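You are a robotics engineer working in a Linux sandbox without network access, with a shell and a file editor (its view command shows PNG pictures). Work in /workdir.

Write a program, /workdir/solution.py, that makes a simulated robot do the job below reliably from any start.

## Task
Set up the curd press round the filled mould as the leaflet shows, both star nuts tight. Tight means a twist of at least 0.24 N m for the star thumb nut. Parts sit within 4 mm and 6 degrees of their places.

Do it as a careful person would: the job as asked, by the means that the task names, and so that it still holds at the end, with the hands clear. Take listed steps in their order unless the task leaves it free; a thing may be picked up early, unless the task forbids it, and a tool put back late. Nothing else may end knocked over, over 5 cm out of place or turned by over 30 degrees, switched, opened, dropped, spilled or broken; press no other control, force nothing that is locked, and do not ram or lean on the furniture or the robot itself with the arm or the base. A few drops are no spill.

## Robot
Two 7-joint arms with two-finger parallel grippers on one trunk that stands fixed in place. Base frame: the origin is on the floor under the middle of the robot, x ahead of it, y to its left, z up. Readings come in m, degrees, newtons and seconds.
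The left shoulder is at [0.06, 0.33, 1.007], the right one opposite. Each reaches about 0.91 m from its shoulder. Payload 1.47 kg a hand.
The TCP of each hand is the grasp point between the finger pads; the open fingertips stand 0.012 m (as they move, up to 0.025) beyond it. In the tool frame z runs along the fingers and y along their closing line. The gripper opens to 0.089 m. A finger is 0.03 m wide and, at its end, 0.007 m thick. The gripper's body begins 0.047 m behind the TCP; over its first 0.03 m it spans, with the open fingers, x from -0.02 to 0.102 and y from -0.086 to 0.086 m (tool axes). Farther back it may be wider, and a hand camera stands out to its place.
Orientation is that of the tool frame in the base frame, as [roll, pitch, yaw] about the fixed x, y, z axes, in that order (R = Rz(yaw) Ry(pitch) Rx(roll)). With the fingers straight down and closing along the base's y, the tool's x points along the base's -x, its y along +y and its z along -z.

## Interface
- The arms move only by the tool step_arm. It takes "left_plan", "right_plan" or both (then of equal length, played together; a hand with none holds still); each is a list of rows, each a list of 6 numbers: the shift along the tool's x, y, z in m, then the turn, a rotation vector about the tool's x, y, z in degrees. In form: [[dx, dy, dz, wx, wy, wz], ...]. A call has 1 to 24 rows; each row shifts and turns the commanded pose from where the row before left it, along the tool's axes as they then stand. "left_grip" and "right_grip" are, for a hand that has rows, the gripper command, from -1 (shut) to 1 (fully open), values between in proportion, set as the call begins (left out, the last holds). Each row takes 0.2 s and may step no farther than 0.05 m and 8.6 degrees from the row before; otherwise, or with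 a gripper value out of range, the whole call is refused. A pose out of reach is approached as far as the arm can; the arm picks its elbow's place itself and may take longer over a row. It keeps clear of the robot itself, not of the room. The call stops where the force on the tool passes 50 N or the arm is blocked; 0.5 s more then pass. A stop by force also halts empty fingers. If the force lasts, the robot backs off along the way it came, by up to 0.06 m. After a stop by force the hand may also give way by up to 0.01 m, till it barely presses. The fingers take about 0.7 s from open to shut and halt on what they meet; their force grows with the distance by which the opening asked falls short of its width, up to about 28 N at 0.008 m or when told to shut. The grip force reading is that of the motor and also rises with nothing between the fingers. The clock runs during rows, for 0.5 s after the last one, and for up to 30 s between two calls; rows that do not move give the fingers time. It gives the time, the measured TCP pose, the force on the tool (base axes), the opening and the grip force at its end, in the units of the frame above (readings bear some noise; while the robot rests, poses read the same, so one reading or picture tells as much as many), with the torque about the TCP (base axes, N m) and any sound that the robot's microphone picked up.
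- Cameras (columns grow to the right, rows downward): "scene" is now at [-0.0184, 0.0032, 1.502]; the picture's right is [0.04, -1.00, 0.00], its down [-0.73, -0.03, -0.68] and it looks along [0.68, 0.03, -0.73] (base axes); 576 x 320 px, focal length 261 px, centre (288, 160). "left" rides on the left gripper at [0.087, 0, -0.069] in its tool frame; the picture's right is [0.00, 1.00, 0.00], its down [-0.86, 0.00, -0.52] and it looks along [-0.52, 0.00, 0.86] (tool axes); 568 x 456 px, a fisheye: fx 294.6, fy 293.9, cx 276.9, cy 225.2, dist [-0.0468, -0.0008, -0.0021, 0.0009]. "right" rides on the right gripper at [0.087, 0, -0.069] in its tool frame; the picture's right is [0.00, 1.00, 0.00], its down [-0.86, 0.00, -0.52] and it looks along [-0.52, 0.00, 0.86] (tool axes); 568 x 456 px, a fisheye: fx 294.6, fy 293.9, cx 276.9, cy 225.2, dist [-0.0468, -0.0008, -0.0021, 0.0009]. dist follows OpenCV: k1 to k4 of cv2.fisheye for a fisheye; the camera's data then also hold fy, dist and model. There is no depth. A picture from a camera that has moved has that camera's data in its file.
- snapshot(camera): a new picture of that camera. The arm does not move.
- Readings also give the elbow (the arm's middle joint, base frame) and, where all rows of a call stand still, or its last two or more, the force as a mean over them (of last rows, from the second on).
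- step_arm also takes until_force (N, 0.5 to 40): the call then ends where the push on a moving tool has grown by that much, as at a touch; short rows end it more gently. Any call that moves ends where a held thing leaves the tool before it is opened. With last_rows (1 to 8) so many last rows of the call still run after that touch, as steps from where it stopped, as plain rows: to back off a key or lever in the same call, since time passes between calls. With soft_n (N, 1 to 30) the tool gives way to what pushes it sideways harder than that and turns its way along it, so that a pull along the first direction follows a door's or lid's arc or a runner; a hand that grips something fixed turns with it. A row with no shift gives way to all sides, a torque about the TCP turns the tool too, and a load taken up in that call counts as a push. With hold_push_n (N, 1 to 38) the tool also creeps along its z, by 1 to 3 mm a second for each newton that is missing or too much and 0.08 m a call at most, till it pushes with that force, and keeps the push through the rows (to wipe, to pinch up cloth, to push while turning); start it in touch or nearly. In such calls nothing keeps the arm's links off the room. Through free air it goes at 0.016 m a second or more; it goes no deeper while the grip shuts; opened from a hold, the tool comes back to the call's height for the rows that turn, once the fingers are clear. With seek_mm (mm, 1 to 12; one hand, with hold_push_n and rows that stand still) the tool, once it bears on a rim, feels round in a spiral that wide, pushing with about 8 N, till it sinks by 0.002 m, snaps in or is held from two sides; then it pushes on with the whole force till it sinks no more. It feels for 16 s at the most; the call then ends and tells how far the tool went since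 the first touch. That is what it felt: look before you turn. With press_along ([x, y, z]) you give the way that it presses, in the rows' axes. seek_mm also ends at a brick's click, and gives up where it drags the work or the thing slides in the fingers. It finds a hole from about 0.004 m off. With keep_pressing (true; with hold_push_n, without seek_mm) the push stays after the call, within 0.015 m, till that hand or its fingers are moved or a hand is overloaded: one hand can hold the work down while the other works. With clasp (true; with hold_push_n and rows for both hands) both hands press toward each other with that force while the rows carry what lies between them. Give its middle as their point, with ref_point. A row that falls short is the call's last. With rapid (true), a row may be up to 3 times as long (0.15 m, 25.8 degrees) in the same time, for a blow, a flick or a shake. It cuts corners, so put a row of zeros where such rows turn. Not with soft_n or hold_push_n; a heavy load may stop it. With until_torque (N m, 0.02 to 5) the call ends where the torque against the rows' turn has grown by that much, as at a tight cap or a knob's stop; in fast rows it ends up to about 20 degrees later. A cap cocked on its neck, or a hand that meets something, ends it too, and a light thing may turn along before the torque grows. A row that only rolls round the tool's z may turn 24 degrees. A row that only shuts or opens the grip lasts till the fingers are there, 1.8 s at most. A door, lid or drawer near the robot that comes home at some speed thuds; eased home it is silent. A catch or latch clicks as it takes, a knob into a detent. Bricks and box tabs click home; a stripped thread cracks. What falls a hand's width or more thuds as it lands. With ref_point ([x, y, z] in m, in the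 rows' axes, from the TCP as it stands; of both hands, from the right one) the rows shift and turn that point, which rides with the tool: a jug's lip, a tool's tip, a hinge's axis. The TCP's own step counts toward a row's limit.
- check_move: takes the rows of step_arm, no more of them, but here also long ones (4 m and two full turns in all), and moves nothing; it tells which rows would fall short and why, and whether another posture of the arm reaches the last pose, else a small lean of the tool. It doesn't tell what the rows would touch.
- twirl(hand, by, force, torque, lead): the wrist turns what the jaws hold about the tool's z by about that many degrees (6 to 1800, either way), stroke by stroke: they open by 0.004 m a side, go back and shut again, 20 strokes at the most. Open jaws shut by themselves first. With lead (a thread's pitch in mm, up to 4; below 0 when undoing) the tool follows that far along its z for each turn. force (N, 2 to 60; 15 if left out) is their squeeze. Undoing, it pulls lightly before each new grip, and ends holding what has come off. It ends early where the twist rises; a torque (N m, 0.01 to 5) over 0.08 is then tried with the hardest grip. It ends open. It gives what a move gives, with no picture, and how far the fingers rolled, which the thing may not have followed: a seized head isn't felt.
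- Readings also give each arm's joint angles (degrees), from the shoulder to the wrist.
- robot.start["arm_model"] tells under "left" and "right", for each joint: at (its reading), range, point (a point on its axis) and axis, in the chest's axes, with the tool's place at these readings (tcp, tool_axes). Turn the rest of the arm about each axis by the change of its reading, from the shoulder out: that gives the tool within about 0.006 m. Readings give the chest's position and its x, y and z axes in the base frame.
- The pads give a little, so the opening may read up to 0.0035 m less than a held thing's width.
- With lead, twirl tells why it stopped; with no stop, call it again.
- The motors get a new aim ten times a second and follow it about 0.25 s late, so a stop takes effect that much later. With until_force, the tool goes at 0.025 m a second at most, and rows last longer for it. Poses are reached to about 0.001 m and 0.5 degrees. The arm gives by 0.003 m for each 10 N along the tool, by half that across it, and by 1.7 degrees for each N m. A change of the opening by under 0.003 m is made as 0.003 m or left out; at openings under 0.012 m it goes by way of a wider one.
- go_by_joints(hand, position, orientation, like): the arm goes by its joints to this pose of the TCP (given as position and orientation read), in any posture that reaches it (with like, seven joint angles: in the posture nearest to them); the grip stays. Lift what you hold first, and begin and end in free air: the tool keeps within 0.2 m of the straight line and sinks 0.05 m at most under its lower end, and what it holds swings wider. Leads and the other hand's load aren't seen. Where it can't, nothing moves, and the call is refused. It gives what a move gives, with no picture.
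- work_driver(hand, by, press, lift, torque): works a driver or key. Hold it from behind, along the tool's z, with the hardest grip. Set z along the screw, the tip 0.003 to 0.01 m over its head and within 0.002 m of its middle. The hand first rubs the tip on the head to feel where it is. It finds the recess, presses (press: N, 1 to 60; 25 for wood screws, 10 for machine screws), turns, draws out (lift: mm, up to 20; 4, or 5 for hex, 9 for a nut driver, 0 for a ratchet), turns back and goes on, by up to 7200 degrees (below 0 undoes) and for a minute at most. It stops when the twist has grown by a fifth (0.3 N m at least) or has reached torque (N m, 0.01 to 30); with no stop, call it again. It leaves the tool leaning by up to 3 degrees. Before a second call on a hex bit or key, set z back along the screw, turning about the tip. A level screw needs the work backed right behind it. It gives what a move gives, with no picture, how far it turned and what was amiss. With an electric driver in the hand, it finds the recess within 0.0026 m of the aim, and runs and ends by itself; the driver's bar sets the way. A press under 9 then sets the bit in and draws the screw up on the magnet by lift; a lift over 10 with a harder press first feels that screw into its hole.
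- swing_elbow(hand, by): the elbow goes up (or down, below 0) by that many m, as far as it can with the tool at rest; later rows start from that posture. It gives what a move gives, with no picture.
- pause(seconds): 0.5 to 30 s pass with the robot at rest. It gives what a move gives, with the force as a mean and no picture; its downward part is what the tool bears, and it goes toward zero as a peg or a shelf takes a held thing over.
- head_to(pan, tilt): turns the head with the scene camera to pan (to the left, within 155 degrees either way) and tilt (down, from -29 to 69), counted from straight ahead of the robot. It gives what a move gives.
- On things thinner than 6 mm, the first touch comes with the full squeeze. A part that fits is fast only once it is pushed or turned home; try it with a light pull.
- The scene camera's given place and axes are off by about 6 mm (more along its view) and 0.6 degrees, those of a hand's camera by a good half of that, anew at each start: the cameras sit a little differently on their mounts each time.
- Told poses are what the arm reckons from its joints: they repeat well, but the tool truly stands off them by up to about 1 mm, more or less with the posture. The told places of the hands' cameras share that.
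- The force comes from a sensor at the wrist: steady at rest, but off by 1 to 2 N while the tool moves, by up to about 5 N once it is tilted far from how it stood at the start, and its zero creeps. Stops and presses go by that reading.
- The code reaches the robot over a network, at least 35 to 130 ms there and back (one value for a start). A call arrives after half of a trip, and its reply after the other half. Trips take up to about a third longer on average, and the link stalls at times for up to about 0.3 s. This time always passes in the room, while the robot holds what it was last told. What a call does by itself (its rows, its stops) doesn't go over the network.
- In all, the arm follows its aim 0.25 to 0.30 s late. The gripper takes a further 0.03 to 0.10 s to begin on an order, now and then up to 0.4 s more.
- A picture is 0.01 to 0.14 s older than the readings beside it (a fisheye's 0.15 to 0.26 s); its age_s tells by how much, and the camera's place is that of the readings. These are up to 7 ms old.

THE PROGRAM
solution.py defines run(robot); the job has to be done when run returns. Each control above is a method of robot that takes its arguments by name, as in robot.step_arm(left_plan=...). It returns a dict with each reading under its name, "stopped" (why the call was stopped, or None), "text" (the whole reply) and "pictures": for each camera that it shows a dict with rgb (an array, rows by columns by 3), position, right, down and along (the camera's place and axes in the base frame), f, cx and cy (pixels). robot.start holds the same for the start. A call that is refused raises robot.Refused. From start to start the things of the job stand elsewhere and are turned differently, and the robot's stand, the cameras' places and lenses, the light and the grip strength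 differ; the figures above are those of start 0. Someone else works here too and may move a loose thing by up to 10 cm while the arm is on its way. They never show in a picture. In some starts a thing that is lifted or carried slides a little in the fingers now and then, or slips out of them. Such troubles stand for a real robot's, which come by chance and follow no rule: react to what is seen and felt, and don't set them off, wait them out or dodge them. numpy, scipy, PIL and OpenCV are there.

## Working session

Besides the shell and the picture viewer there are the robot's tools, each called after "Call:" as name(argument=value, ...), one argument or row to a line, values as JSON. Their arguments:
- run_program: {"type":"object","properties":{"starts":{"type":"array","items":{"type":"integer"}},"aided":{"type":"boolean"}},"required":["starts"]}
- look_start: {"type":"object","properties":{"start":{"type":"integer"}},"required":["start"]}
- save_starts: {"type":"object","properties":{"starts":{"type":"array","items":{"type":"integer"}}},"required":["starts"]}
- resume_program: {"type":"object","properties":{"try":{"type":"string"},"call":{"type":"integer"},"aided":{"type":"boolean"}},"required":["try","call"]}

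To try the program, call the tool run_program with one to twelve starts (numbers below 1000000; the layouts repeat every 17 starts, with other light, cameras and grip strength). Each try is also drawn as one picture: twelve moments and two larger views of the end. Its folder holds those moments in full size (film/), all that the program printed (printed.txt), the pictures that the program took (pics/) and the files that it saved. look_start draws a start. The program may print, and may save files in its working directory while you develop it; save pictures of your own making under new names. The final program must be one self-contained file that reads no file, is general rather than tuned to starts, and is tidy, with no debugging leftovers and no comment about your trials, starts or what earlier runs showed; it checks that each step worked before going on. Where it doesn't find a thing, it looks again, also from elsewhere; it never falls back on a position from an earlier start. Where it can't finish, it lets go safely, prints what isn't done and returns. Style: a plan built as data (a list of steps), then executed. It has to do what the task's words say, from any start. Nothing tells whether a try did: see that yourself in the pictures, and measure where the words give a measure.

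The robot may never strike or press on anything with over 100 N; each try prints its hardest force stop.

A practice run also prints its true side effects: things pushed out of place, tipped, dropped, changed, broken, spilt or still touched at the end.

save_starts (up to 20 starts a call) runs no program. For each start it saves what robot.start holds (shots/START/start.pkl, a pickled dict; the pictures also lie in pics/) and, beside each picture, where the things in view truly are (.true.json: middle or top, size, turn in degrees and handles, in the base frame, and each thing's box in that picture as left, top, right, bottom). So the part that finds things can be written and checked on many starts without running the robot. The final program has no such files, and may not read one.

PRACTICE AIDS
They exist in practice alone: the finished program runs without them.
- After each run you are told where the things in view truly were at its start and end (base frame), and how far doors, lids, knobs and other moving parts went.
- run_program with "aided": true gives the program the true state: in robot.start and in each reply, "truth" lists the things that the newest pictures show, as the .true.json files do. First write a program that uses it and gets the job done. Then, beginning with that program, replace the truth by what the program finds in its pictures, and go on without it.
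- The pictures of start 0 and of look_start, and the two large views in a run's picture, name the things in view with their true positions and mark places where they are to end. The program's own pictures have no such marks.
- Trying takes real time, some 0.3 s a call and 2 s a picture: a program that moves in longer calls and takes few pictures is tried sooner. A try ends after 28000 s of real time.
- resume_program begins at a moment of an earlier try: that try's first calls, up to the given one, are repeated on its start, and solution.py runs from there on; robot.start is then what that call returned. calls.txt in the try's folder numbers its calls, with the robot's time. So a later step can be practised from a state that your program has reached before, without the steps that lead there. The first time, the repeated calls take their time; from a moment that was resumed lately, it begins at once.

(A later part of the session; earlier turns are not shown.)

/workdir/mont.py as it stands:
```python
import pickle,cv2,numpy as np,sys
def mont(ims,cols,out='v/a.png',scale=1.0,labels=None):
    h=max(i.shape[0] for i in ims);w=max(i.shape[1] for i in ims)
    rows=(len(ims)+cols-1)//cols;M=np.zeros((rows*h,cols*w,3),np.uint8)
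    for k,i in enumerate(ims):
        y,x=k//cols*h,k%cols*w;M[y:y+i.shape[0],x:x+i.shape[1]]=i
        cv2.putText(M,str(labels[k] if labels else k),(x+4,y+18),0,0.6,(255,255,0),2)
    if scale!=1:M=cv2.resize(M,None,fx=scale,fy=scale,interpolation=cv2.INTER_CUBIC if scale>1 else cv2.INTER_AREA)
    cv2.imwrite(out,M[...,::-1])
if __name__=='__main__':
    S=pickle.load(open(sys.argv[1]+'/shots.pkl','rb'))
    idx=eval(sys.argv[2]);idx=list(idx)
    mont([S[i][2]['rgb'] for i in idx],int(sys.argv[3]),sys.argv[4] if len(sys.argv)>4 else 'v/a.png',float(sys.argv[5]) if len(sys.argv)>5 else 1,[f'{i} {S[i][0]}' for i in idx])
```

Call:
run_program(
  starts=[0,1,2,3,4,5,6,7,8],
)

```text
start 0: the program ran to its end; ended at 55 s after 52 calls; force stops 0; side effects: none; picture: runs/007_start0/film.png
truly, at the start (base frame, m): press base middle [0.733, 0.0, 0.854], turned -90.0 degrees; whey tray middle [0.605, 0.225, 0.769], turned -90.0 degrees; draining stand middle [0.736, 0.331, 0.772], turned 121.0 degrees; cheese mould middle [0.75, 0.198, 0.793], turned -90.0 degrees; follower disc middle [0.72, -0.305, 0.778], turned -90.0 degrees; pressure block middle [0.758, -0.411, 0.782], turned -167.0 degrees; cross bar middle [0.665, -0.228, 0.782], turned 0.0 degrees; brass collar middle [0.593, -0.01, 0.768], turned 34.0 degrees; brass collar middle [0.554, -0.284, 0.768], turned -16.0 degrees; star thumb nut middle [0.606, -0.338, 0.77], turned 175.0 degrees; star thumb nut middle [0.696, -0.413, 0.77], turned -20.0 degrees
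truly, at the end (base frame, m): press base middle [0.733, 0.0, 0.854], turned -90.0 degrees; whey tray middle [0.605, 0.225, 0.769], turned -90.0 degrees; draining stand middle [0.736, 0.331, 0.772], turned 121.0 degrees; cheese mould middle [0.75, 0.198, 0.793], turned -90.0 degrees; follower disc middle [0.72, -0.305, 0.778], turned -90.0 degrees; pressure block middle [0.758, -0.411, 0.782], turned -167.0 degrees; cross bar middle [0.665, -0.228, 0.782], turned 0.0 degrees; brass collar middle [0.593, -0.01, 0.768], turned 34.0 degrees; brass collar middle [0.554, -0.284, 0.768], turned -16.0 degrees; star thumb nut middle [0.606, -0.338, 0.77], turned 175.0 degrees; star thumb nut middle [0.696, -0.413, 0.77], turned -20.0 degrees; dairy board middle [0.7, -0.02, 0.761], turned -90.0 degrees; curd press leaflet middle [0.975, -0.02, 0.883], turned -90.0 degrees
go left [0.62 0.2  0.95] err mm [ 0.1 -0.3 -1. ] deg [-0.   0.2  0. ] F [-0.1, 0.4, -0.1] J [-6.3, 22.8, 23.5, 92.0, -9.6, 67.4, 19.3] t 31.3 []
[0, 0, 0] [0.6203, 0.1996, 0.949] [-179.9, 0.1, -0.1] [-0.1, -0.2, 0.2] 32.9
[0, 0, 0] [0.6203, 0.1996, 0.949] [-179.9, 0.1, -0.1] [0.0, 0.0, 0.1] 33.7
[0.0003, 0, 0] [0.6203, 0.1996, 0.949] [-179.9, 0.1, -0.1] [-0.1, 0.0, 0.1] 34.6
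[0.0003, 0, 0] [0.6214, 0.1997, 0.949] [-179.9, 0.2, -0.1] [0.0, 0.0, 0.0] 35.4
[0.0003, 0, 0] [0.6214, 0.1998, 0.9492] [-179.9, 0.1, -0.1] [-0.1, -0.2, 0.0] 36.2
[0.0003, 0, 0] [0.6214, 0.1997, 0.9492] [-179.9, 0.1, -0.1] [0.1, 0.0, 0.2] 37.0
[0.0003, 0, 0] [0.6222, 0.1999, 0.949] [-179.9, 0.2, -0.1] [-0.1, 0.1, 0.1] 37.8
[-0.0003, 0, 0] [0.6215, 0.1996, 0.9495] [-179.9, 0.1, -0.1] [0.2, 0.0, 0.0] 38.6
[-0.0003, 0, 0] [0.6214, 0.1996, 0.9492] [-179.9, 0.1, -0.1] [0.2, -0.1, -0.1] 39.4
[-0.0003, 0, 0] [0.6214, 0.1996, 0.9492] [-179.9, 0.1, -0.1] [0.1, 0.0, 0.0] 40.2
[-0.0003, 0, 0] [0.6214, 0.1996, 0.9492] [-179.9, 0.1, -0.1] [0.0, 0.0, -0.2] 41.0
[-0.0003, 0, 0] [0.6206, 0.1997, 0.9491] [-179.9, 0.1, -0.1] [0.0, 0.0, -0.1] 41.8
[0, 0.0003, 0] [0.6206, 0.1997, 0.9489] [-179.9, 0.1, -0.1] [0.0, 0.0, 0.0] 42.6
[0, 0.0003, 0] [0.6206, 0.1997, 0.9489] [-179.9, 0.1, -0.1] [0.1, 0.0, 0.0] 43.4
[0, 0.0003, 0] [0.6206, 0.1987, 0.9492] [-179.9, 0.1, -0.1] [0.2, 0.4, 0.0] 44.2
[0, 0.0003, 0] [0.6206, 0.1988, 0.9491] [-179.9, 0.1, -0.1] [0.1, 0.2, -0.1] 45.0
[0, 0.0003, 0] [0.6206, 0.1988, 0.9492] [-179.9, 0.1, -0.1] [0.2, 0.2, 0.0] 45.8
[0, -0.0003, 0] [0.6206, 0.1988, 0.9491] [-179.9, 0.1, -0.1] [0.1, 0.0, -0.2] 46.6
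[0, -0.0003, 0] [0.6206, 0.1988, 0.9492] [-179.9, 0.1, -0.1] [0.2, 0.1, 0.2] 47.4
[0, -0.0003, 0] [0.6206, 0.1988, 0.9492] [-179.9, 0.1, -0.1] [0.0, 0.4, 0.0] 48.2
[0, -0.0003, 0] [0.6203, 0.1997, 0.949] [-179.9, 0.1, 0.0] [0.0, 0.0, -0.1] 49.0
[0, -0.0003, 0] [0.6203, 0.1996, 0.949] [-179.9, 0.1, -0.1] [0.0, 0.2, -0.2] 49.8
[0, 0, 0.002] [0.6203, 0.1996, 0.9469] [-179.9, 0.2, -0.1] [0.1, -0.2, 0.1] 50.6
[0, 0, 0.002] [0.6205, 0.1996, 0.9447] [-179.9, 0.1, -0.1] [-0.2, -0.1, 0.1] 51.4
[0, 0, 0.002] [0.6204, 0.1996, 0.9426] [-179.9, 0.2, -0.1] [-0.2, 0.0, 0.2] 52.2
[0, 0, 0.002] [0.6203, 0.1998, 0.9405] [-179.9, 0.2, -0.1] [0.0, -0.1, 0.2] 53.0
[0, 0, 0] [0.6204, 0.1998, 0.9408] [-179.9, 0.1, -0.1] [0.2, 0.2, 0.0] 53.8
[0, 0, 0] [0.6204, 0.1998, 0.9407] [-179.9, 0.1, -0.1] [0.0, 0.1, 0.1] 54.6

start 1: the program ran to its end; ended at 31 s after 23 calls; force stops 0; side effects: none; picture: runs/007_start1/film.png
truly, at the start (base frame, m): press base middle [0.721, -0.108, 0.854], turned 162.0 degrees; whey tray middle [0.655, 0.125, 0.769], turned -90.0 degrees; draining stand middle [0.671, 0.267, 0.772], turned 170.0 degrees; cheese mould middle [0.761, 0.099, 0.793], turned -76.0 degrees; follower disc middle [0.77, -0.405, 0.778], turned -90.0 degrees; pressure block middle [0.794, -0.501, 0.782], turned 26.0 degrees; cross bar middle [0.715, -0.328, 0.782], turned 0.0 degrees; brass collar middle [0.615, -0.4, 0.768], turned -90.0 degrees; brass collar middle [0.59, -0.445, 0.768], turned 37.0 degrees; star thumb nut middle [0.68, -0.4, 0.77], turned -90.0 degrees; star thumb nut middle [0.64, -0.493, 0.77], turned 167.0 degrees; dairy board middle [0.75, -0.12, 0.761], turned -90.0 degrees
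truly, at the end (base frame, m): press base middle [0.721, -0.108, 0.854], turned 162.0 degrees; whey tray middle [0.655, 0.125, 0.769], turned -90.0 degrees; draining stand middle [0.671, 0.267, 0.772], turned 170.0 degrees; cheese mould middle [0.761, 0.099, 0.793], turned -76.0 degrees; follower disc middle [0.77, -0.405, 0.778], turned -90.0 degrees; pressure block middle [0.794, -0.501, 0.782], turned 26.0 degrees; cross bar middle [0.715, -0.328, 0.782], turned 0.0 degrees; brass collar middle [0.615, -0.4, 0.768], turned -90.0 degrees; brass collar middle [0.59, -0.445, 0.768], turned 37.0 degrees; star thumb nut middle [0.68, -0.4, 0.77], turned -90.0 degrees; star thumb nut middle [0.64, -0.493, 0.77], turned 167.0 degrees; dairy board middle [0.75, -0.12, 0.761], turned -90.0 degrees

start 2: the program ran to its end; ended at 29 s after 23 calls; force stops 0; side effects: none; picture: runs/007_start2/film.png
truly, at the start (base frame, m): press base middle [0.685, -0.022, 0.854], turned -179.0 degrees; whey tray middle [0.605, 0.225, 0.769], turned -90.0 degrees; draining stand middle [0.711, 0.379, 0.771], turned 48.0 degrees; cheese mould middle [0.75, 0.198, 0.793], turned -90.0 degrees; follower disc middle [0.72, -0.305, 0.778], turned -90.0 degrees; pressure block middle [0.734, -0.388, 0.782], turned -24.0 degrees; cross bar middle [0.665, -0.228, 0.782], turned 0.0 degrees; brass collar middle [0.549, -0.045, 0.768], turned -102.0 degrees; brass collar middle [0.557, -0.15, 0.768], turned 147.0 degrees; star thumb nut middle [0.595, -0.355, 0.77], turned 169.0 degrees; star thumb nut middle [0.607, -0.426, 0.761], turned 32.0 degrees; dairy board middle [0.7, -0.02, 0.761], turned -90.0 degrees
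truly, at the end (base frame, m): press base middle [0.685, -0.022, 0.854], turned -179.0 degrees; whey tray middle [0.605, 0.225, 0.769], turned -90.0 degrees; draining stand middle [0.711, 0.379, 0.771], turned 48.0 degrees; cheese mould middle [0.75, 0.198, 0.793], turned -90.0 degrees; follower disc middle [0.72, -0.305, 0.778], turned -90.0 degrees; pressure block middle [0.734, -0.388, 0.782], turned -24.0 degrees; cross bar middle [0.665, -0.228, 0.782], turned 0.0 degrees; brass collar middle [0.549, -0.045, 0.768], turned -102.0 degrees; brass collar middle [0.557, -0.15, 0.768], turned 147.0 degrees; star thumb nut middle [0.595, -0.355, 0.77], turned 169.0 degrees; star thumb nut middle [0.607, -0.426, 0.761], turned 32.0 degrees; dairy board middle [0.7, -0.02, 0.761], turned -90.0 degrees; curd press leaflet middle [0.977, -0.024, 0.883], turned -90.0 degrees

start 3: the program ran to its end; ended at 32 s after 23 calls; force stops 0; side effects: none; picture: runs/007_start3/film.png
truly, at the start (base frame, m): press base middle [0.719, -0.045, 0.854], turned -114.0 degrees; whey tray middle [0.597, 0.343, 0.769], turned 2.0 degrees; draining stand middle [0.774, 0.381, 0.771], turned -12.0 degrees; cheese mould middle [0.678, 0.169, 0.793], turned -1.0 degrees; follower disc middle [0.72, -0.305, 0.778], turned -90.0 degrees; pressure block middle [0.606, -0.431, 0.777], turned 144.0 degrees; cross bar middle [0.665, -0.228, 0.782], turned 0.0 degrees; brass collar middle [0.545, -0.164, 0.768], turned -98.0 degrees; brass collar middle [0.545, -0.311, 0.768], turned -134.0 degrees; star thumb nut middle [0.63, -0.3, 0.77], turned -90.0 degrees; star thumb nut middle [0.741, -0.395, 0.77], turned 28.0 degrees; dairy board middle [0.7, -0.02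, 0.761], turned -90.0 degrees
truly, at the end (base frame, m): press base middle [0.719, -0.045, 0.854], turned -114.0 degrees; whey tray middle [0.597, 0.343, 0.769], turned 2.0 degrees; draining stand middle [0.774, 0.381, 0.771], turned -12.0 degrees; cheese mould middle [0.678, 0.169, 0.793], turned -1.0 degrees; follower disc middle [0.72, -0.305, 0.778], turned -90.0 degrees; pressure block middle [0.606, -0.431, 0.777], turned 144.0 degrees; cross bar middle [0.665, -0.228, 0.782], turned 0.0 degrees; brass collar middle [0.545, -0.164, 0.768], turned -98.0 degrees; brass collar middle [0.545, -0.311, 0.768], turned -134.0 degrees; star thumb nut middle [0.63, -0.3, 0.77], turned -90.0 degrees; star thumb nut middle [0.741, -0.395, 0.77], turned 28.0 degrees; dairy board middle [0.7, -0.02, 0.761], turned -90.0 degrees; curd press leaflet middle [0.977, -0.003, 0.883], turned -90.0 degrees

start 4: the program ran to its end; ended at 32 s after 23 calls; force stops 0; side effects: none; picture: runs/007_start4/film.png
truly, at the start (base frame, m): press base middle [0.688, 0.053, 0.854], turned -1.0 degrees; whey tray middle [0.583, 0.238, 0.769], turned 83.0 degrees; draining stand middle [0.735, 0.32, 0.772], turned -90.0 degrees; cheese mould middle [0.75, 0.198, 0.793], turned -90.0 degrees; follower disc middle [0.72, -0.305, 0.778], turned -90.0 degrees; pressure block middle [0.736, -0.383, 0.782], turned -69.0 degrees; cross bar middle [0.665, -0.228, 0.782], turned 0.0 degrees; brass collar middle [0.543, -0.172, 0.768], turned 38.0 degrees; brass collar middle [0.588, -0.167, 0.768], turned -124.0 degrees; star thumb nut middle [0.654, -0.406, 0.77], turned 64.0 degrees; star thumb nut middle [0.593, -0.402, 0.77], turned 100.0 degrees
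truly, at the end (base frame, m): press base middle [0.688, 0.053, 0.854], turned -1.0 degrees; whey tray middle [0.583, 0.238, 0.769], turned 83.0 degrees; draining stand middle [0.735, 0.32, 0.772], turned -90.0 degrees; cheese mould middle [0.75, 0.198, 0.793], turned -90.0 degrees; follower disc middle [0.72, -0.305, 0.778], turned -90.0 degrees; pressure block middle [0.736, -0.383, 0.782], turned -69.0 degrees; cross bar middle [0.665, -0.228, 0.782], turned 0.0 degrees; brass collar middle [0.543, -0.172, 0.768], turned 38.0 degrees; brass collar middle [0.588, -0.167, 0.768], turned -124.0 degrees; star thumb nut middle [0.654, -0.406, 0.77], turned 64.0 degrees; star thumb nut middle [0.593, -0.402, 0.77], turned 100.0 degrees; dairy board middle [0.7, -0.02, 0.761], turned -90.0 degrees; curd press leaflet middle [0.975, -0.02, 0.883], turned -90.0 degrees

start 5: the program ran to its end; ended at 31 s after 23 calls; force stops 0; side effects: none; picture: runs/007_start5/film.png
truly, at the start (base frame, m): press base middle [0.713, -0.019, 0.854], turned -179.0 degrees; whey tray middle [0.605, 0.175, 0.769], turned -90.0 degrees; draining stand middle [0.687, 0.332, 0.771], turned 56.0 degrees; cheese mould middle [0.716, 0.174, 0.793], turned -170.0 degrees; follower disc middle [0.72, -0.355, 0.778], turned -90.0 degrees; pressure block middle [0.692, -0.46, 0.782], turned 158.0 degrees; cross bar middle [0.665, -0.278, 0.782], turned 0.0 degrees; brass collar middle [0.579, -0.177, 0.768], turned 154.0 degrees; brass collar middle [0.662, -0.234, 0.768], turned 174.0 degrees; star thumb nut middle [0.63, -0.35, 0.77], turned -90.0 degrees; star thumb nut middle [0.759, -0.452, 0.77], turned -136.0 degrees; dairy board middle [0.7, -0.07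, 0.761], turned -90.0 degrees
truly, at the end (base frame, m): press base middle [0.713, -0.019, 0.854], turned -179.0 degrees; whey tray middle [0.605, 0.175, 0.769], turned -90.0 degrees; draining stand middle [0.687, 0.332, 0.771], turned 56.0 degrees; cheese mould middle [0.716, 0.174, 0.793], turned -170.0 degrees; follower disc middle [0.72, -0.355, 0.778], turned -90.0 degrees; pressure block middle [0.692, -0.46, 0.782], turned 158.0 degrees; cross bar middle [0.665, -0.278, 0.782], turned 0.0 degrees; brass collar middle [0.579, -0.177, 0.768], turned 154.0 degrees; brass collar middle [0.662, -0.234, 0.768], turned 174.0 degrees; star thumb nut middle [0.63, -0.35, 0.77], turned -90.0 degrees; star thumb nut middle [0.759, -0.452, 0.77], turned -136.0 degrees; dairy board middle [0.7, -0.07, 0.761], turned -90.0 degrees; curd press leaflet middle [0.975, -0.07, 0.883], turned -90.0 degrees

start 6: the program ran to its end; ended at 27 s after 23 calls; force stops 0; side effects: none; picture: runs/007_start6/film.png
truly, at the start (base frame, m): press base middle [0.672, 0.036, 0.854], turned 17.0 degrees; whey tray middle [0.605, 0.275, 0.769], turned -90.0 degrees; draining stand middle [0.735, 0.37, 0.772], turned -90.0 degrees; cheese mould middle [0.729, 0.222, 0.793], turned 45.0 degrees; follower disc middle [0.72, -0.255, 0.778], turned -90.0 degrees; pressure block middle [0.781, -0.345, 0.782], turned -158.0 degrees; cross bar middle [0.665, -0.178, 0.782], turned 0.0 degrees; brass collar middle [0.541, -0.364, 0.768], turned 85.0 degrees; brass collar middle [0.565, -0.32, 0.768], turned -90.0 degrees; star thumb nut middle [0.679, -0.342, 0.77], turned -51.0 degrees; star thumb nut middle [0.62, -0.377, 0.761], turned -22.0 degrees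; dairy board middle [0.7, 0.03, 0.761], turned -90.0 degrees
truly, at the end (base frame, m): press base middle [0.672, 0.036, 0.854], turned 17.0 degrees; whey tray middle [0.605, 0.275, 0.769], turned -90.0 degrees; draining stand middle [0.735, 0.37, 0.772], turned -90.0 degrees; cheese mould middle [0.729, 0.222, 0.793], turned 45.0 degrees; follower disc middle [0.72, -0.255, 0.778], turned -90.0 degrees; pressure block middle [0.781, -0.345, 0.782], turned -158.0 degrees; cross bar middle [0.665, -0.178, 0.782], turned 0.0 degrees; brass collar middle [0.541, -0.364, 0.768], turned 85.0 degrees; brass collar middle [0.565, -0.32, 0.768], turned -90.0 degrees; star thumb nut middle [0.679, -0.342, 0.77], turned -51.0 degrees; star thumb nut middle [0.62, -0.377, 0.761], turned -22.0 degrees; dairy board middle [0.7, 0.03, 0.761], turned -90.0 degrees; curd press leaflet middle [0.979, 0.021, 0.883], turned -89.0 degrees

start 7: the program ran to its end; ended at 54 s after 52 calls; force stops 0; side effects: none; picture: runs/007_start7/film.png
truly, at the start (base frame, m): press base middle [0.693, -0.037, 0.854], turned -122.0 degrees; whey tray middle [0.605, 0.225, 0.769], turned -90.0 degrees; draining stand middle [0.803, 0.381, 0.771], turned 128.0 degrees; cheese mould middle [0.75, 0.198, 0.793], turned -90.0 degrees; follower disc middle [0.751, -0.312, 0.778], turned -16.0 degrees; pressure block middle [0.741, -0.407, 0.782], turned -170.0 degrees; cross bar middle [0.665, -0.228, 0.782], turned 0.0 degrees; brass collar middle [0.553, -0.318, 0.768], turned 17.0 degrees; brass collar middle [0.576, -0.426, 0.761], turned -6.0 degrees; star thumb nut middle [0.693, -0.424, 0.765], turned -20.0 degrees; star thumb nut middle [0.632, -0.34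, 0.77], turned 28.0 degrees
truly, at the end (base frame, m): press base middle [0.693, -0.037, 0.854], turned -122.0 degrees; whey tray middle [0.605, 0.225, 0.769], turned -90.0 degrees; draining stand middle [0.803, 0.381, 0.771], turned 128.0 degrees; cheese mould middle [0.75, 0.198, 0.793], turned -90.0 degrees; follower disc middle [0.751, -0.312, 0.778], turned -16.0 degrees; pressure block middle [0.741, -0.407, 0.782], turned -170.0 degrees; cross bar middle [0.665, -0.228, 0.782], turned 0.0 degrees; brass collar middle [0.553, -0.318, 0.768], turned 17.0 degrees; brass collar middle [0.576, -0.426, 0.761], turned -6.0 degrees; star thumb nut middle [0.693, -0.424, 0.765], turned -20.0 degrees; star thumb nut middle [0.632, -0.34, 0.77], turned 28.0 degrees; dairy board middle [0.7, -0.02, 0.761], turned -90.0 degrees; curd press leaflet middle [0.975, -0.02, 0.883], turned -90.0 degrees
go left [0.62 0.2  0.95] err mm [-0.5 -0.4 -1.2] deg [-0.5 -0.2 -0. ] F [-0.2, 0.0, 0.3] J [-5.5, 22.0, 22.1, 93.1, -8.4, 66.3, 18.5] t 31.3 []
[0, 0, 0] [0.6194, 0.2001, 0.9488] [179.7, -0.2, 0.0] [-0.1, 0.2, 0.4] 32.1
[0, 0, 0] [0.6194, 0.2001, 0.9488] [179.7, -0.2, 0.0] [0.0, 0.1, 0.3] 32.9
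[0.0003, 0, 0] [0.6203, 0.1999, 0.9488] [179.7, -0.2, 0.0] [-0.3, 0.2, 0.3] 33.7
[0.0003, 0, 0] [0.6202, 0.2, 0.9487] [179.7, -0.2, 0.0] [-0.3, 0.2, 0.2] 34.5
[0.0003, 0, 0] [0.6202, 0.2, 0.9487] [179.7, -0.2, 0.0] [-0.4, 0.3, 0.4] 35.3
[0.0003, 0, 0] [0.6202, 0.2, 0.9487] [179.7, -0.2, 0.0] [-0.3, 0.2, 0.3] 36.1
[0.0003, 0, 0] [0.6214, 0.2, 0.9488] [179.7, -0.2, 0.0] [0.1, 0.1, 0.3] 36.9
[-0.0003, 0, 0] [0.6213, 0.2001, 0.9487] [179.7, -0.2, 0.0] [0.1, 0.1, 0.4] 37.7
[-0.0003, 0, 0] [0.6202, 0.2002, 0.9486] [179.7, -0.2, 0.0] [0.0, 0.2, 0.4] 38.5
[-0.0003, 0, 0] [0.6203, 0.2001, 0.9488] [179.7, -0.2, 0.0] [0.0, 0.3, 0.4] 39.3
[-0.0003, 0, 0] [0.6203, 0.2001, 0.9488] [179.7, -0.2, 0.0] [0.0, 0.3, 0.4] 40.1
[-0.0003, 0, 0] [0.6192, 0.2001, 0.9486] [179.7, -0.2, 0.0] [0.3, 0.0, 0.3] 40.9
[0, 0.0003, 0] [0.6192, 0.2, 0.9487] [179.7, -0.2, 0.0] [0.4, 0.1, 0.4] 41.7
[0, 0.0003, 0] [0.6192, 0.2001, 0.9487] [179.7, -0.2, 0.0] [0.3, 0.1, 0.4] 42.5
[0, 0.0003, 0] [0.6193, 0.1989, 0.9487] [179.7, -0.2, 0.0] [0.1, 0.3, 0.3] 43.2
[0, 0.0003, 0] [0.6193, 0.199, 0.9486] [179.7, -0.2, 0.0] [0.1, 0.3, 0.2] 44.0
[0, 0.0003, 0] [0.6193, 0.199, 0.9487] [179.7, -0.2, 0.0] [0.1, 0.3, 0.3] 44.8
[0, -0.0003, 0] [0.6193, 0.199, 0.9487] [179.7, -0.2, 0.0] [0.0, 0.3, 0.2] 45.6
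[0, -0.0003, 0] [0.6193, 0.199, 0.9487] [179.7, -0.2, 0.0] [0.1, 0.3, 0.3] 46.4
[0, -0.0003, 0] [0.6193, 0.199, 0.9487] [179.7, -0.2, 0.0] [0.1, 0.3, 0.2] 47.2
[0, -0.0003, 0] [0.6194, 0.2001, 0.9485] [179.6, -0.2, 0.0] [-0.1, 0.2, 0.2] 48.0
[0, -0.0003, 0] [0.6194, 0.2, 0.9486] [179.7, -0.2, 0.0] [-0.1, 0.1, 0.1] 48.8
[0, 0, 0.002] [0.6193, 0.2002, 0.9465] [179.7, -0.2, 0.0] [0.0, -0.1, 0.2] 49.6
[0, 0, 0.002] [0.6194, 0.2, 0.9443] [179.7, -0.2, 0.0] [-0.2, 0.1, 0.5] 50.4
[0, 0, 0.002] [0.6195, 0.2001, 0.9433] [179.6, -0.2, 0.0] [-0.1, 0.2, 0.3] 51.2
[0, 0, 0.002] [0.6195, 0.1998, 0.9407] [179.7, -0.2, 0.0] [-0.4, -0.4, 0.1] 52.0
[0, 0, 0] [0.6194, 0.1998, 0.9406] [179.7, -0.2, 0.0] [-0.4, -0.4, 0.2] 52.8
[0, 0, 0] [0.6195, 0.1998, 0.9407] [179.7, -0.2, 0.0] [-0.4, -0.4, 0.2] 53.6

start 8: the program ran to its end; ended at 31 s after 23 calls; force stops 0; side effects: none; picture: runs/007_start8/film.png
truly, at the start (base frame, m): press base middle [0.7, -0.071, 0.854], turned -2.0 degrees; whey tray middle [0.59, 0.249, 0.769], turned -88.0 degrees; draining stand middle [0.577, 0.101, 0.772], turned -159.0 degrees; cheese mould middle [0.75, 0.198, 0.793], turned -90.0 degrees; follower disc middle [0.72, -0.305, 0.778], turned -90.0 degrees; pressure block middle [0.78, -0.386, 0.782], turned 3.0 degrees; cross bar middle [0.665, -0.228, 0.782], turned 0.0 degrees; brass collar middle [0.548, -0.187, 0.768], turned -15.0 degrees; brass collar middle [0.546, -0.368, 0.768], turned -11.0 degrees; star thumb nut middle [0.605, -0.316, 0.77], turned 114.0 degrees; star thumb nut middle [0.587, -0.381, 0.77], turned 39.0 degrees
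truly, at the end (base frame, m): press base middle [0.7, -0.071, 0.854], turned -2.0 degrees; whey tray middle [0.59, 0.249, 0.769], turned -88.0 degrees; draining stand middle [0.577, 0.101, 0.772], turned -159.0 degrees; cheese mould middle [0.75, 0.198, 0.793], turned -90.0 degrees; follower disc middle [0.72, -0.305, 0.778], turned -90.0 degrees; pressure block middle [0.78, -0.386, 0.782], turned 3.0 degrees; cross bar middle [0.665, -0.228, 0.782], turned 0.0 degrees; brass collar middle [0.548, -0.187, 0.768], turned -15.0 degrees; brass collar middle [0.546, -0.368, 0.768], turned -11.0 degrees; star thumb nut middle [0.605, -0.316, 0.77], turned 114.0 degrees; star thumb nut middle [0.587, -0.381, 0.77], turned 39.0 degrees; dairy board middle [0.7, -0.02, 0.761], turned -90.0 degrees; curd press leaflet middle [0.979, -0.012, 0.883], turned -89.0 degrees
```

```bash
cd /workdir
sed -i '/if abs(robot.start/,$d' solution.py
```

```text
(no output)
```

Call:
run_program(
  starts=[9,10,11,12,13,14,15,16],
)

```text
start 9: the program ran to its end; ended at 29 s after 23 calls; force stops 0; side effects: none; picture: runs/008_start9/film.png
truly, at the start (base frame, m): press base middle [0.67, -0.081, 0.854], turned -14.0 degrees; whey tray middle [0.575, 0.183, 0.769], turned -1.0 degrees; draining stand middle [0.728, 0.21, 0.772], turned 5.0 degrees; cheese mould middle [0.75, 0.098, 0.793], turned -90.0 degrees; follower disc middle [0.72, -0.405, 0.778], turned -90.0 degrees; pressure block middle [0.67, -0.554, 0.771], turned 172.0 degrees; cross bar middle [0.665, -0.328, 0.782], turned 0.0 degrees; brass collar middle [0.61, -0.247, 0.768], turned -105.0 degrees; brass collar middle [0.55, -0.392, 0.768], turned 2.0 degrees; star thumb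 nut middle [0.597, -0.456, 0.77], turned 117.0 degrees; star thumb nut middle [0.744, -0.481, 0.77], turned -152.0 degrees
truly, at the end (base frame, m): press base middle [0.67, -0.081, 0.854], turned -14.0 degrees; whey tray middle [0.575, 0.183, 0.769], turned -1.0 degrees; draining stand middle [0.728, 0.21, 0.772], turned 5.0 degrees; cheese mould middle [0.75, 0.098, 0.793], turned -90.0 degrees; follower disc middle [0.72, -0.405, 0.778], turned -90.0 degrees; pressure block middle [0.67, -0.554, 0.771], turned 172.0 degrees; cross bar middle [0.665, -0.328, 0.782], turned 0.0 degrees; brass collar middle [0.61, -0.247, 0.768], turned -105.0 degrees; brass collar middle [0.55, -0.392, 0.768], turned 2.0 degrees; star thumb nut middle [0.597, -0.456, 0.77], turned 117.0 degrees; star thumb nut middle [0.744, -0.481, 0.77], turned -152.0 degrees; dairy board middle [0.7, -0.12, 0.761], turned -90.0 degrees; curd press leaflet middle [0.975, -0.12, 0.883], turned -90.0 degrees

start 10: the program ran to its end; ended at 29 s after 23 calls; force stops 0; side effects: none; picture: runs/008_start10/film.png
truly, at the start (base frame, m): press base middle [0.733, 0.0, 0.854], turned -90.0 degrees; whey tray middle [0.591, 0.252, 0.769], turned 91.0 degrees; draining stand middle [0.563, 0.103, 0.772], turned 7.0 degrees; cheese mould middle [0.723, 0.304, 0.793], turned -29.0 degrees; follower disc middle [0.72, -0.305, 0.778], turned -90.0 degrees; pressure block middle [0.602, -0.39, 0.782], turned -1.0 degrees; cross bar middle [0.665, -0.228, 0.782], turned 0.0 degrees; brass collar middle [0.551, -0.106, 0.768], turned -80.0 degrees; brass collar middle [0.582, -0.171, 0.768], turned 163.0 degrees; star thumb nut middle [0.769, -0.381, 0.77], turned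 60.0 degrees; star thumb nut middle [0.594, -0.311, 0.77], turned 172.0 degrees; dairy board middle [0.7, -0.02, 0.761], turned -90.0 degrees
truly, at the end (base frame, m): press base middle [0.733, 0.0, 0.854], turned -90.0 degrees; whey tray middle [0.591, 0.252, 0.769], turned 91.0 degrees; draining stand middle [0.563, 0.103, 0.772], turned 7.0 degrees; cheese mould middle [0.723, 0.304, 0.793], turned -29.0 degrees; follower disc middle [0.72, -0.305, 0.778], turned -90.0 degrees; pressure block middle [0.602, -0.39, 0.782], turned -1.0 degrees; cross bar middle [0.665, -0.228, 0.782], turned 0.0 degrees; brass collar middle [0.551, -0.106, 0.768], turned -80.0 degrees; brass collar middle [0.582, -0.171, 0.768], turned 163.0 degrees; star thumb nut middle [0.769, -0.381, 0.77], turned 60.0 degrees; star thumb nut middle [0.594, -0.311, 0.77], turned 172.0 degrees; dairy board middle [0.7, -0.02, 0.761], turned -90.0 degrees; curd press leaflet middle [0.975, -0.02, 0.883], turned -90.0 degrees

start 11: the program ran to its end; ended at 28 s after 23 calls; force stops 0; side effects: none; picture: runs/008_start11/film.png
truly, at the start (base frame, m): press base middle [0.64, -0.053, 0.854], turned -95.0 degrees; whey tray middle [0.605, 0.175, 0.769], turned -90.0 degrees; draining stand middle [0.718, 0.289, 0.772], turned -179.0 degrees; cheese mould middle [0.75, 0.148, 0.793], turned -90.0 degrees; follower disc middle [0.72, -0.355, 0.778], turned -90.0 degrees; pressure block middle [0.761, -0.508, 0.771], turned -178.0 degrees; cross bar middle [0.665, -0.278, 0.782], turned 0.0 degrees; brass collar middle [0.572, -0.228, 0.768], turned -29.0 degrees; brass collar middle [0.667, -0.22, 0.768], turned -120.0 degrees; star thumb nut middle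 [0.625, -0.416, 0.77], turned -1.0 degrees; star thumb nut middle [0.629, -0.476, 0.761], turned -60.0 degrees
truly, at the end (base frame, m): press base middle [0.64, -0.053, 0.854], turned -95.0 degrees; whey tray middle [0.605, 0.175, 0.769], turned -90.0 degrees; draining stand middle [0.718, 0.289, 0.772], turned -179.0 degrees; cheese mould middle [0.75, 0.148, 0.793], turned -90.0 degrees; follower disc middle [0.72, -0.355, 0.778], turned -90.0 degrees; pressure block middle [0.761, -0.508, 0.771], turned -178.0 degrees; cross bar middle [0.665, -0.278, 0.782], turned 0.0 degrees; brass collar middle [0.572, -0.228, 0.768], turned -29.0 degrees; brass collar middle [0.667, -0.22, 0.768], turned -120.0 degrees; star thumb nut middle [0.625, -0.416, 0.77], turned -1.0 degrees; star thumb nut middle [0.629, -0.476, 0.761], turned -60.0 degrees; dairy board middle [0.7, -0.07, 0.761], turned -90.0 degrees; curd press leaflet middle [0.975, -0.07, 0.883], turned -90.0 degrees

start 12: the program ran to its end; ended at 31 s after 23 calls; force stops 0; side effects: none; picture: runs/008_start12/film.png
truly, at the start (base frame, m): press base middle [0.617, -0.061, 0.854], turned -97.0 degrees; whey tray middle [0.605, 0.225, 0.769], turned -90.0 degrees; draining stand middle [0.73, 0.384, 0.77], turned 176.0 degrees; cheese mould middle [0.717, 0.144, 0.793], turned 27.0 degrees; follower disc middle [0.72, -0.305, 0.778], turned -90.0 degrees; pressure block middle [0.734, -0.395, 0.782], turned 118.0 degrees; cross bar middle [0.665, -0.228, 0.782], turned 0.0 degrees; brass collar middle [0.563, -0.428, 0.759], turned 179.0 degrees; brass collar middle [0.564, -0.371, 0.768], turned -91.0 degrees; star thumb nut middle [0.63, -0.3, 0.77], turned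 -90.0 degrees; star thumb nut middle [0.591, -0.358, 0.77], turned -177.0 degrees
truly, at the end (base frame, m): press base middle [0.617, -0.061, 0.854], turned -97.0 degrees; whey tray middle [0.605, 0.225, 0.769], turned -90.0 degrees; draining stand middle [0.73, 0.384, 0.77], turned 176.0 degrees; cheese mould middle [0.717, 0.144, 0.793], turned 27.0 degrees; follower disc middle [0.72, -0.305, 0.778], turned -90.0 degrees; pressure block middle [0.734, -0.395, 0.782], turned 118.0 degrees; cross bar middle [0.665, -0.228, 0.782], turned 0.0 degrees; brass collar middle [0.563, -0.428, 0.759], turned 179.0 degrees; brass collar middle [0.564, -0.371, 0.768], turned -91.0 degrees; star thumb nut middle [0.63, -0.3, 0.77], turned -90.0 degrees; star thumb nut middle [0.591, -0.358, 0.77], turned -177.0 degrees; dairy board middle [0.7, -0.02, 0.761], turned -90.0 degrees; curd press leaflet middle [0.975, -0.02, 0.883], turned -90.0 degrees

start 13: the program ran to its end; ended at 31 s after 23 calls; force stops 0; side effects: none; picture: runs/008_start13/film.png
truly, at the start (base frame, m): press base middle [0.666, -0.015, 0.854], turned 141.0 degrees; whey tray middle [0.581, 0.322, 0.769], turned 85.0 degrees; draining stand middle [0.724, 0.351, 0.772], turned 67.0 degrees; cheese mould middle [0.75, 0.198, 0.793], turned -90.0 degrees; follower disc middle [0.72, -0.305, 0.778], turned -90.0 degrees; pressure block middle [0.772, -0.385, 0.782], turned -80.0 degrees; cross bar middle [0.665, -0.228, 0.782], turned 0.0 degrees; brass collar middle [0.553, -0.276, 0.768], turned 177.0 degrees; brass collar middle [0.556, -0.341, 0.768], turned -123.0 degrees; star thumb nut middle [0.783, -0.315, 0.77], turned -72.0 degrees; star thumb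 nut middle [0.654, -0.395, 0.77], turned -74.0 degrees; dairy board middle [0.7, -0.02, 0.761], turned -90.0 degrees
truly, at the end (base frame, m): press base middle [0.666, -0.015, 0.854], turned 141.0 degrees; whey tray middle [0.581, 0.322, 0.769], turned 85.0 degrees; draining stand middle [0.724, 0.351, 0.772], turned 67.0 degrees; cheese mould middle [0.75, 0.198, 0.793], turned -90.0 degrees; follower disc middle [0.72, -0.305, 0.778], turned -90.0 degrees; pressure block middle [0.772, -0.385, 0.782], turned -80.0 degrees; cross bar middle [0.665, -0.228, 0.782], turned 0.0 degrees; brass collar middle [0.553, -0.276, 0.768], turned 177.0 degrees; brass collar middle [0.556, -0.341, 0.768], turned -123.0 degrees; star thumb nut middle [0.783, -0.315, 0.77], turned -72.0 degrees; star thumb nut middle [0.654, -0.395, 0.77], turned -74.0 degrees; dairy board middle [0.7, -0.02, 0.761], turned -90.0 degrees; curd press leaflet middle [0.975, -0.02, 0.883], turned -90.0 degrees

start 14: the program ran to its end; ended at 28 s after 23 calls; force stops 0; side effects: none; picture: runs/008_start14/film.png
truly, at the start (base frame, m): press base middle [0.637, 0.033, 0.854], turned -175.0 degrees; whey tray middle [0.605, 0.275, 0.769], turned -90.0 degrees; draining stand middle [0.728, 0.42, 0.772], turned 141.0 degrees; cheese mould middle [0.718, 0.239, 0.793], turned 165.0 degrees; follower disc middle [0.72, -0.255, 0.778], turned -90.0 degrees; pressure block middle [0.72, -0.363, 0.782], turned 16.0 degrees; cross bar middle [0.665, -0.178, 0.782], turned 0.0 degrees; brass collar middle [0.587, -0.116, 0.768], turned -82.0 degrees; brass collar middle [0.722, -0.13, 0.768], turned -104.0 degrees; star thumb nut middle [0.63, -0.25, 0.77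], turned -90.0 degrees; star thumb nut middle [0.648, -0.364, 0.77], turned 145.0 degrees
truly, at the end (base frame, m): press base middle [0.637, 0.033, 0.854], turned -175.0 degrees; whey tray middle [0.605, 0.275, 0.769], turned -90.0 degrees; draining stand middle [0.728, 0.42, 0.772], turned 141.0 degrees; cheese mould middle [0.718, 0.239, 0.793], turned 165.0 degrees; follower disc middle [0.72, -0.255, 0.778], turned -90.0 degrees; pressure block middle [0.72, -0.363, 0.782], turned 16.0 degrees; cross bar middle [0.665, -0.178, 0.782], turned 0.0 degrees; brass collar middle [0.587, -0.116, 0.768], turned -82.0 degrees; brass collar middle [0.722, -0.13, 0.768], turned -104.0 degrees; star thumb nut middle [0.63, -0.25, 0.77], turned -90.0 degrees; star thumb nut middle [0.648, -0.364, 0.77], turned 145.0 degrees; dairy board middle [0.7, 0.03, 0.761], turned -90.0 degrees; curd press leaflet middle [0.975, 0.03, 0.883], turned -90.0 degrees

start 15: the program ran to its end; ended at 30 s after 23 calls; force stops 0; side effects: none; picture: runs/008_start15/film.png
truly, at the start (base frame, m): press base middle [0.685, -0.006, 0.854], turned 94.0 degrees; whey tray middle [0.605, 0.225, 0.769], turned -90.0 degrees; draining stand middle [0.668, 0.382, 0.771], turned 97.0 degrees; cheese mould middle [0.716, 0.212, 0.793], turned -68.0 degrees; follower disc middle [0.72, -0.305, 0.778], turned -90.0 degrees; pressure block middle [0.753, -0.394, 0.782], turned 23.0 degrees; cross bar middle [0.665, -0.228, 0.782], turned 0.0 degrees; brass collar middle [0.544, -0.409, 0.768], turned 59.0 degrees; brass collar middle [0.615, -0.186, 0.768], turned 150.0 degrees; star thumb nut middle [0.625, -0.335, 0.77], turned -180.0 degrees; star thumb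 nut middle [0.642, -0.4, 0.77], turned -13.0 degrees; dairy board middle [0.7, -0.02, 0.761], turned -90.0 degrees
truly, at the end (base frame, m): press base middle [0.685, -0.006, 0.854], turned 94.0 degrees; whey tray middle [0.605, 0.225, 0.769], turned -90.0 degrees; draining stand middle [0.668, 0.382, 0.771], turned 97.0 degrees; cheese mould middle [0.716, 0.212, 0.793], turned -68.0 degrees; follower disc middle [0.72, -0.305, 0.778], turned -90.0 degrees; pressure block middle [0.753, -0.394, 0.782], turned 23.0 degrees; cross bar middle [0.665, -0.228, 0.782], turned 0.0 degrees; brass collar middle [0.544, -0.409, 0.768], turned 59.0 degrees; brass collar middle [0.615, -0.186, 0.768], turned 150.0 degrees; star thumb nut middle [0.625, -0.335, 0.77], turned -180.0 degrees; star thumb nut middle [0.642, -0.4, 0.77], turned -13.0 degrees; dairy board middle [0.7, -0.02, 0.761], turned -90.0 degrees; curd press leaflet middle [0.982, 0.03, 0.883], turned -89.0 degrees

start 16: the program ran to its end; ended at 29 s after 23 calls; force stops 0; side effects: none; picture: runs/008_start16/film.png
truly, at the start (base frame, m): press base middle [0.733, -0.1, 0.854], turned -90.0 degrees; whey tray middle [0.605, 0.125, 0.769], turned -90.0 degrees; draining stand middle [0.717, 0.231, 0.772], turned -1.0 degrees; cheese mould middle [0.709, 0.082, 0.793], turned 93.0 degrees; follower disc middle [0.72, -0.405, 0.778], turned -90.0 degrees; pressure block middle [0.714, -0.492, 0.782], turned -40.0 degrees; cross bar middle [0.665, -0.328, 0.782], turned 0.0 degrees; brass collar middle [0.551, -0.497, 0.768], turned -130.0 degrees; brass collar middle [0.612, -0.259, 0.768], turned -125.0 degrees; star thumb nut middle [0.778, -0.462, 0.77], turned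 173.0 degrees; star thumb nut middle [0.568, -0.434, 0.77], turned 73.0 degrees; dairy board middle [0.7, -0.12, 0.761], turned -90.0 degrees
truly, at the end (base frame, m): press base middle [0.733, -0.1, 0.854], turned -90.0 degrees; whey tray middle [0.605, 0.125, 0.769], turned -90.0 degrees; draining stand middle [0.717, 0.231, 0.772], turned -1.0 degrees; cheese mould middle [0.709, 0.082, 0.793], turned 93.0 degrees; follower disc middle [0.72, -0.405, 0.778], turned -90.0 degrees; pressure block middle [0.714, -0.492, 0.782], turned -40.0 degrees; cross bar middle [0.665, -0.328, 0.782], turned 0.0 degrees; brass collar middle [0.551, -0.497, 0.768], turned -130.0 degrees; brass collar middle [0.612, -0.259, 0.768], turned -125.0 degrees; star thumb nut middle [0.778, -0.462, 0.77], turned 173.0 degrees; star thumb nut middle [0.568, -0.434, 0.77], turned 73.0 degrees; dairy board middle [0.7, -0.12, 0.761], turned -90.0 degrees; curd press leaflet middle [0.975, -0.12, 0.883], turned -90.0 degrees
```

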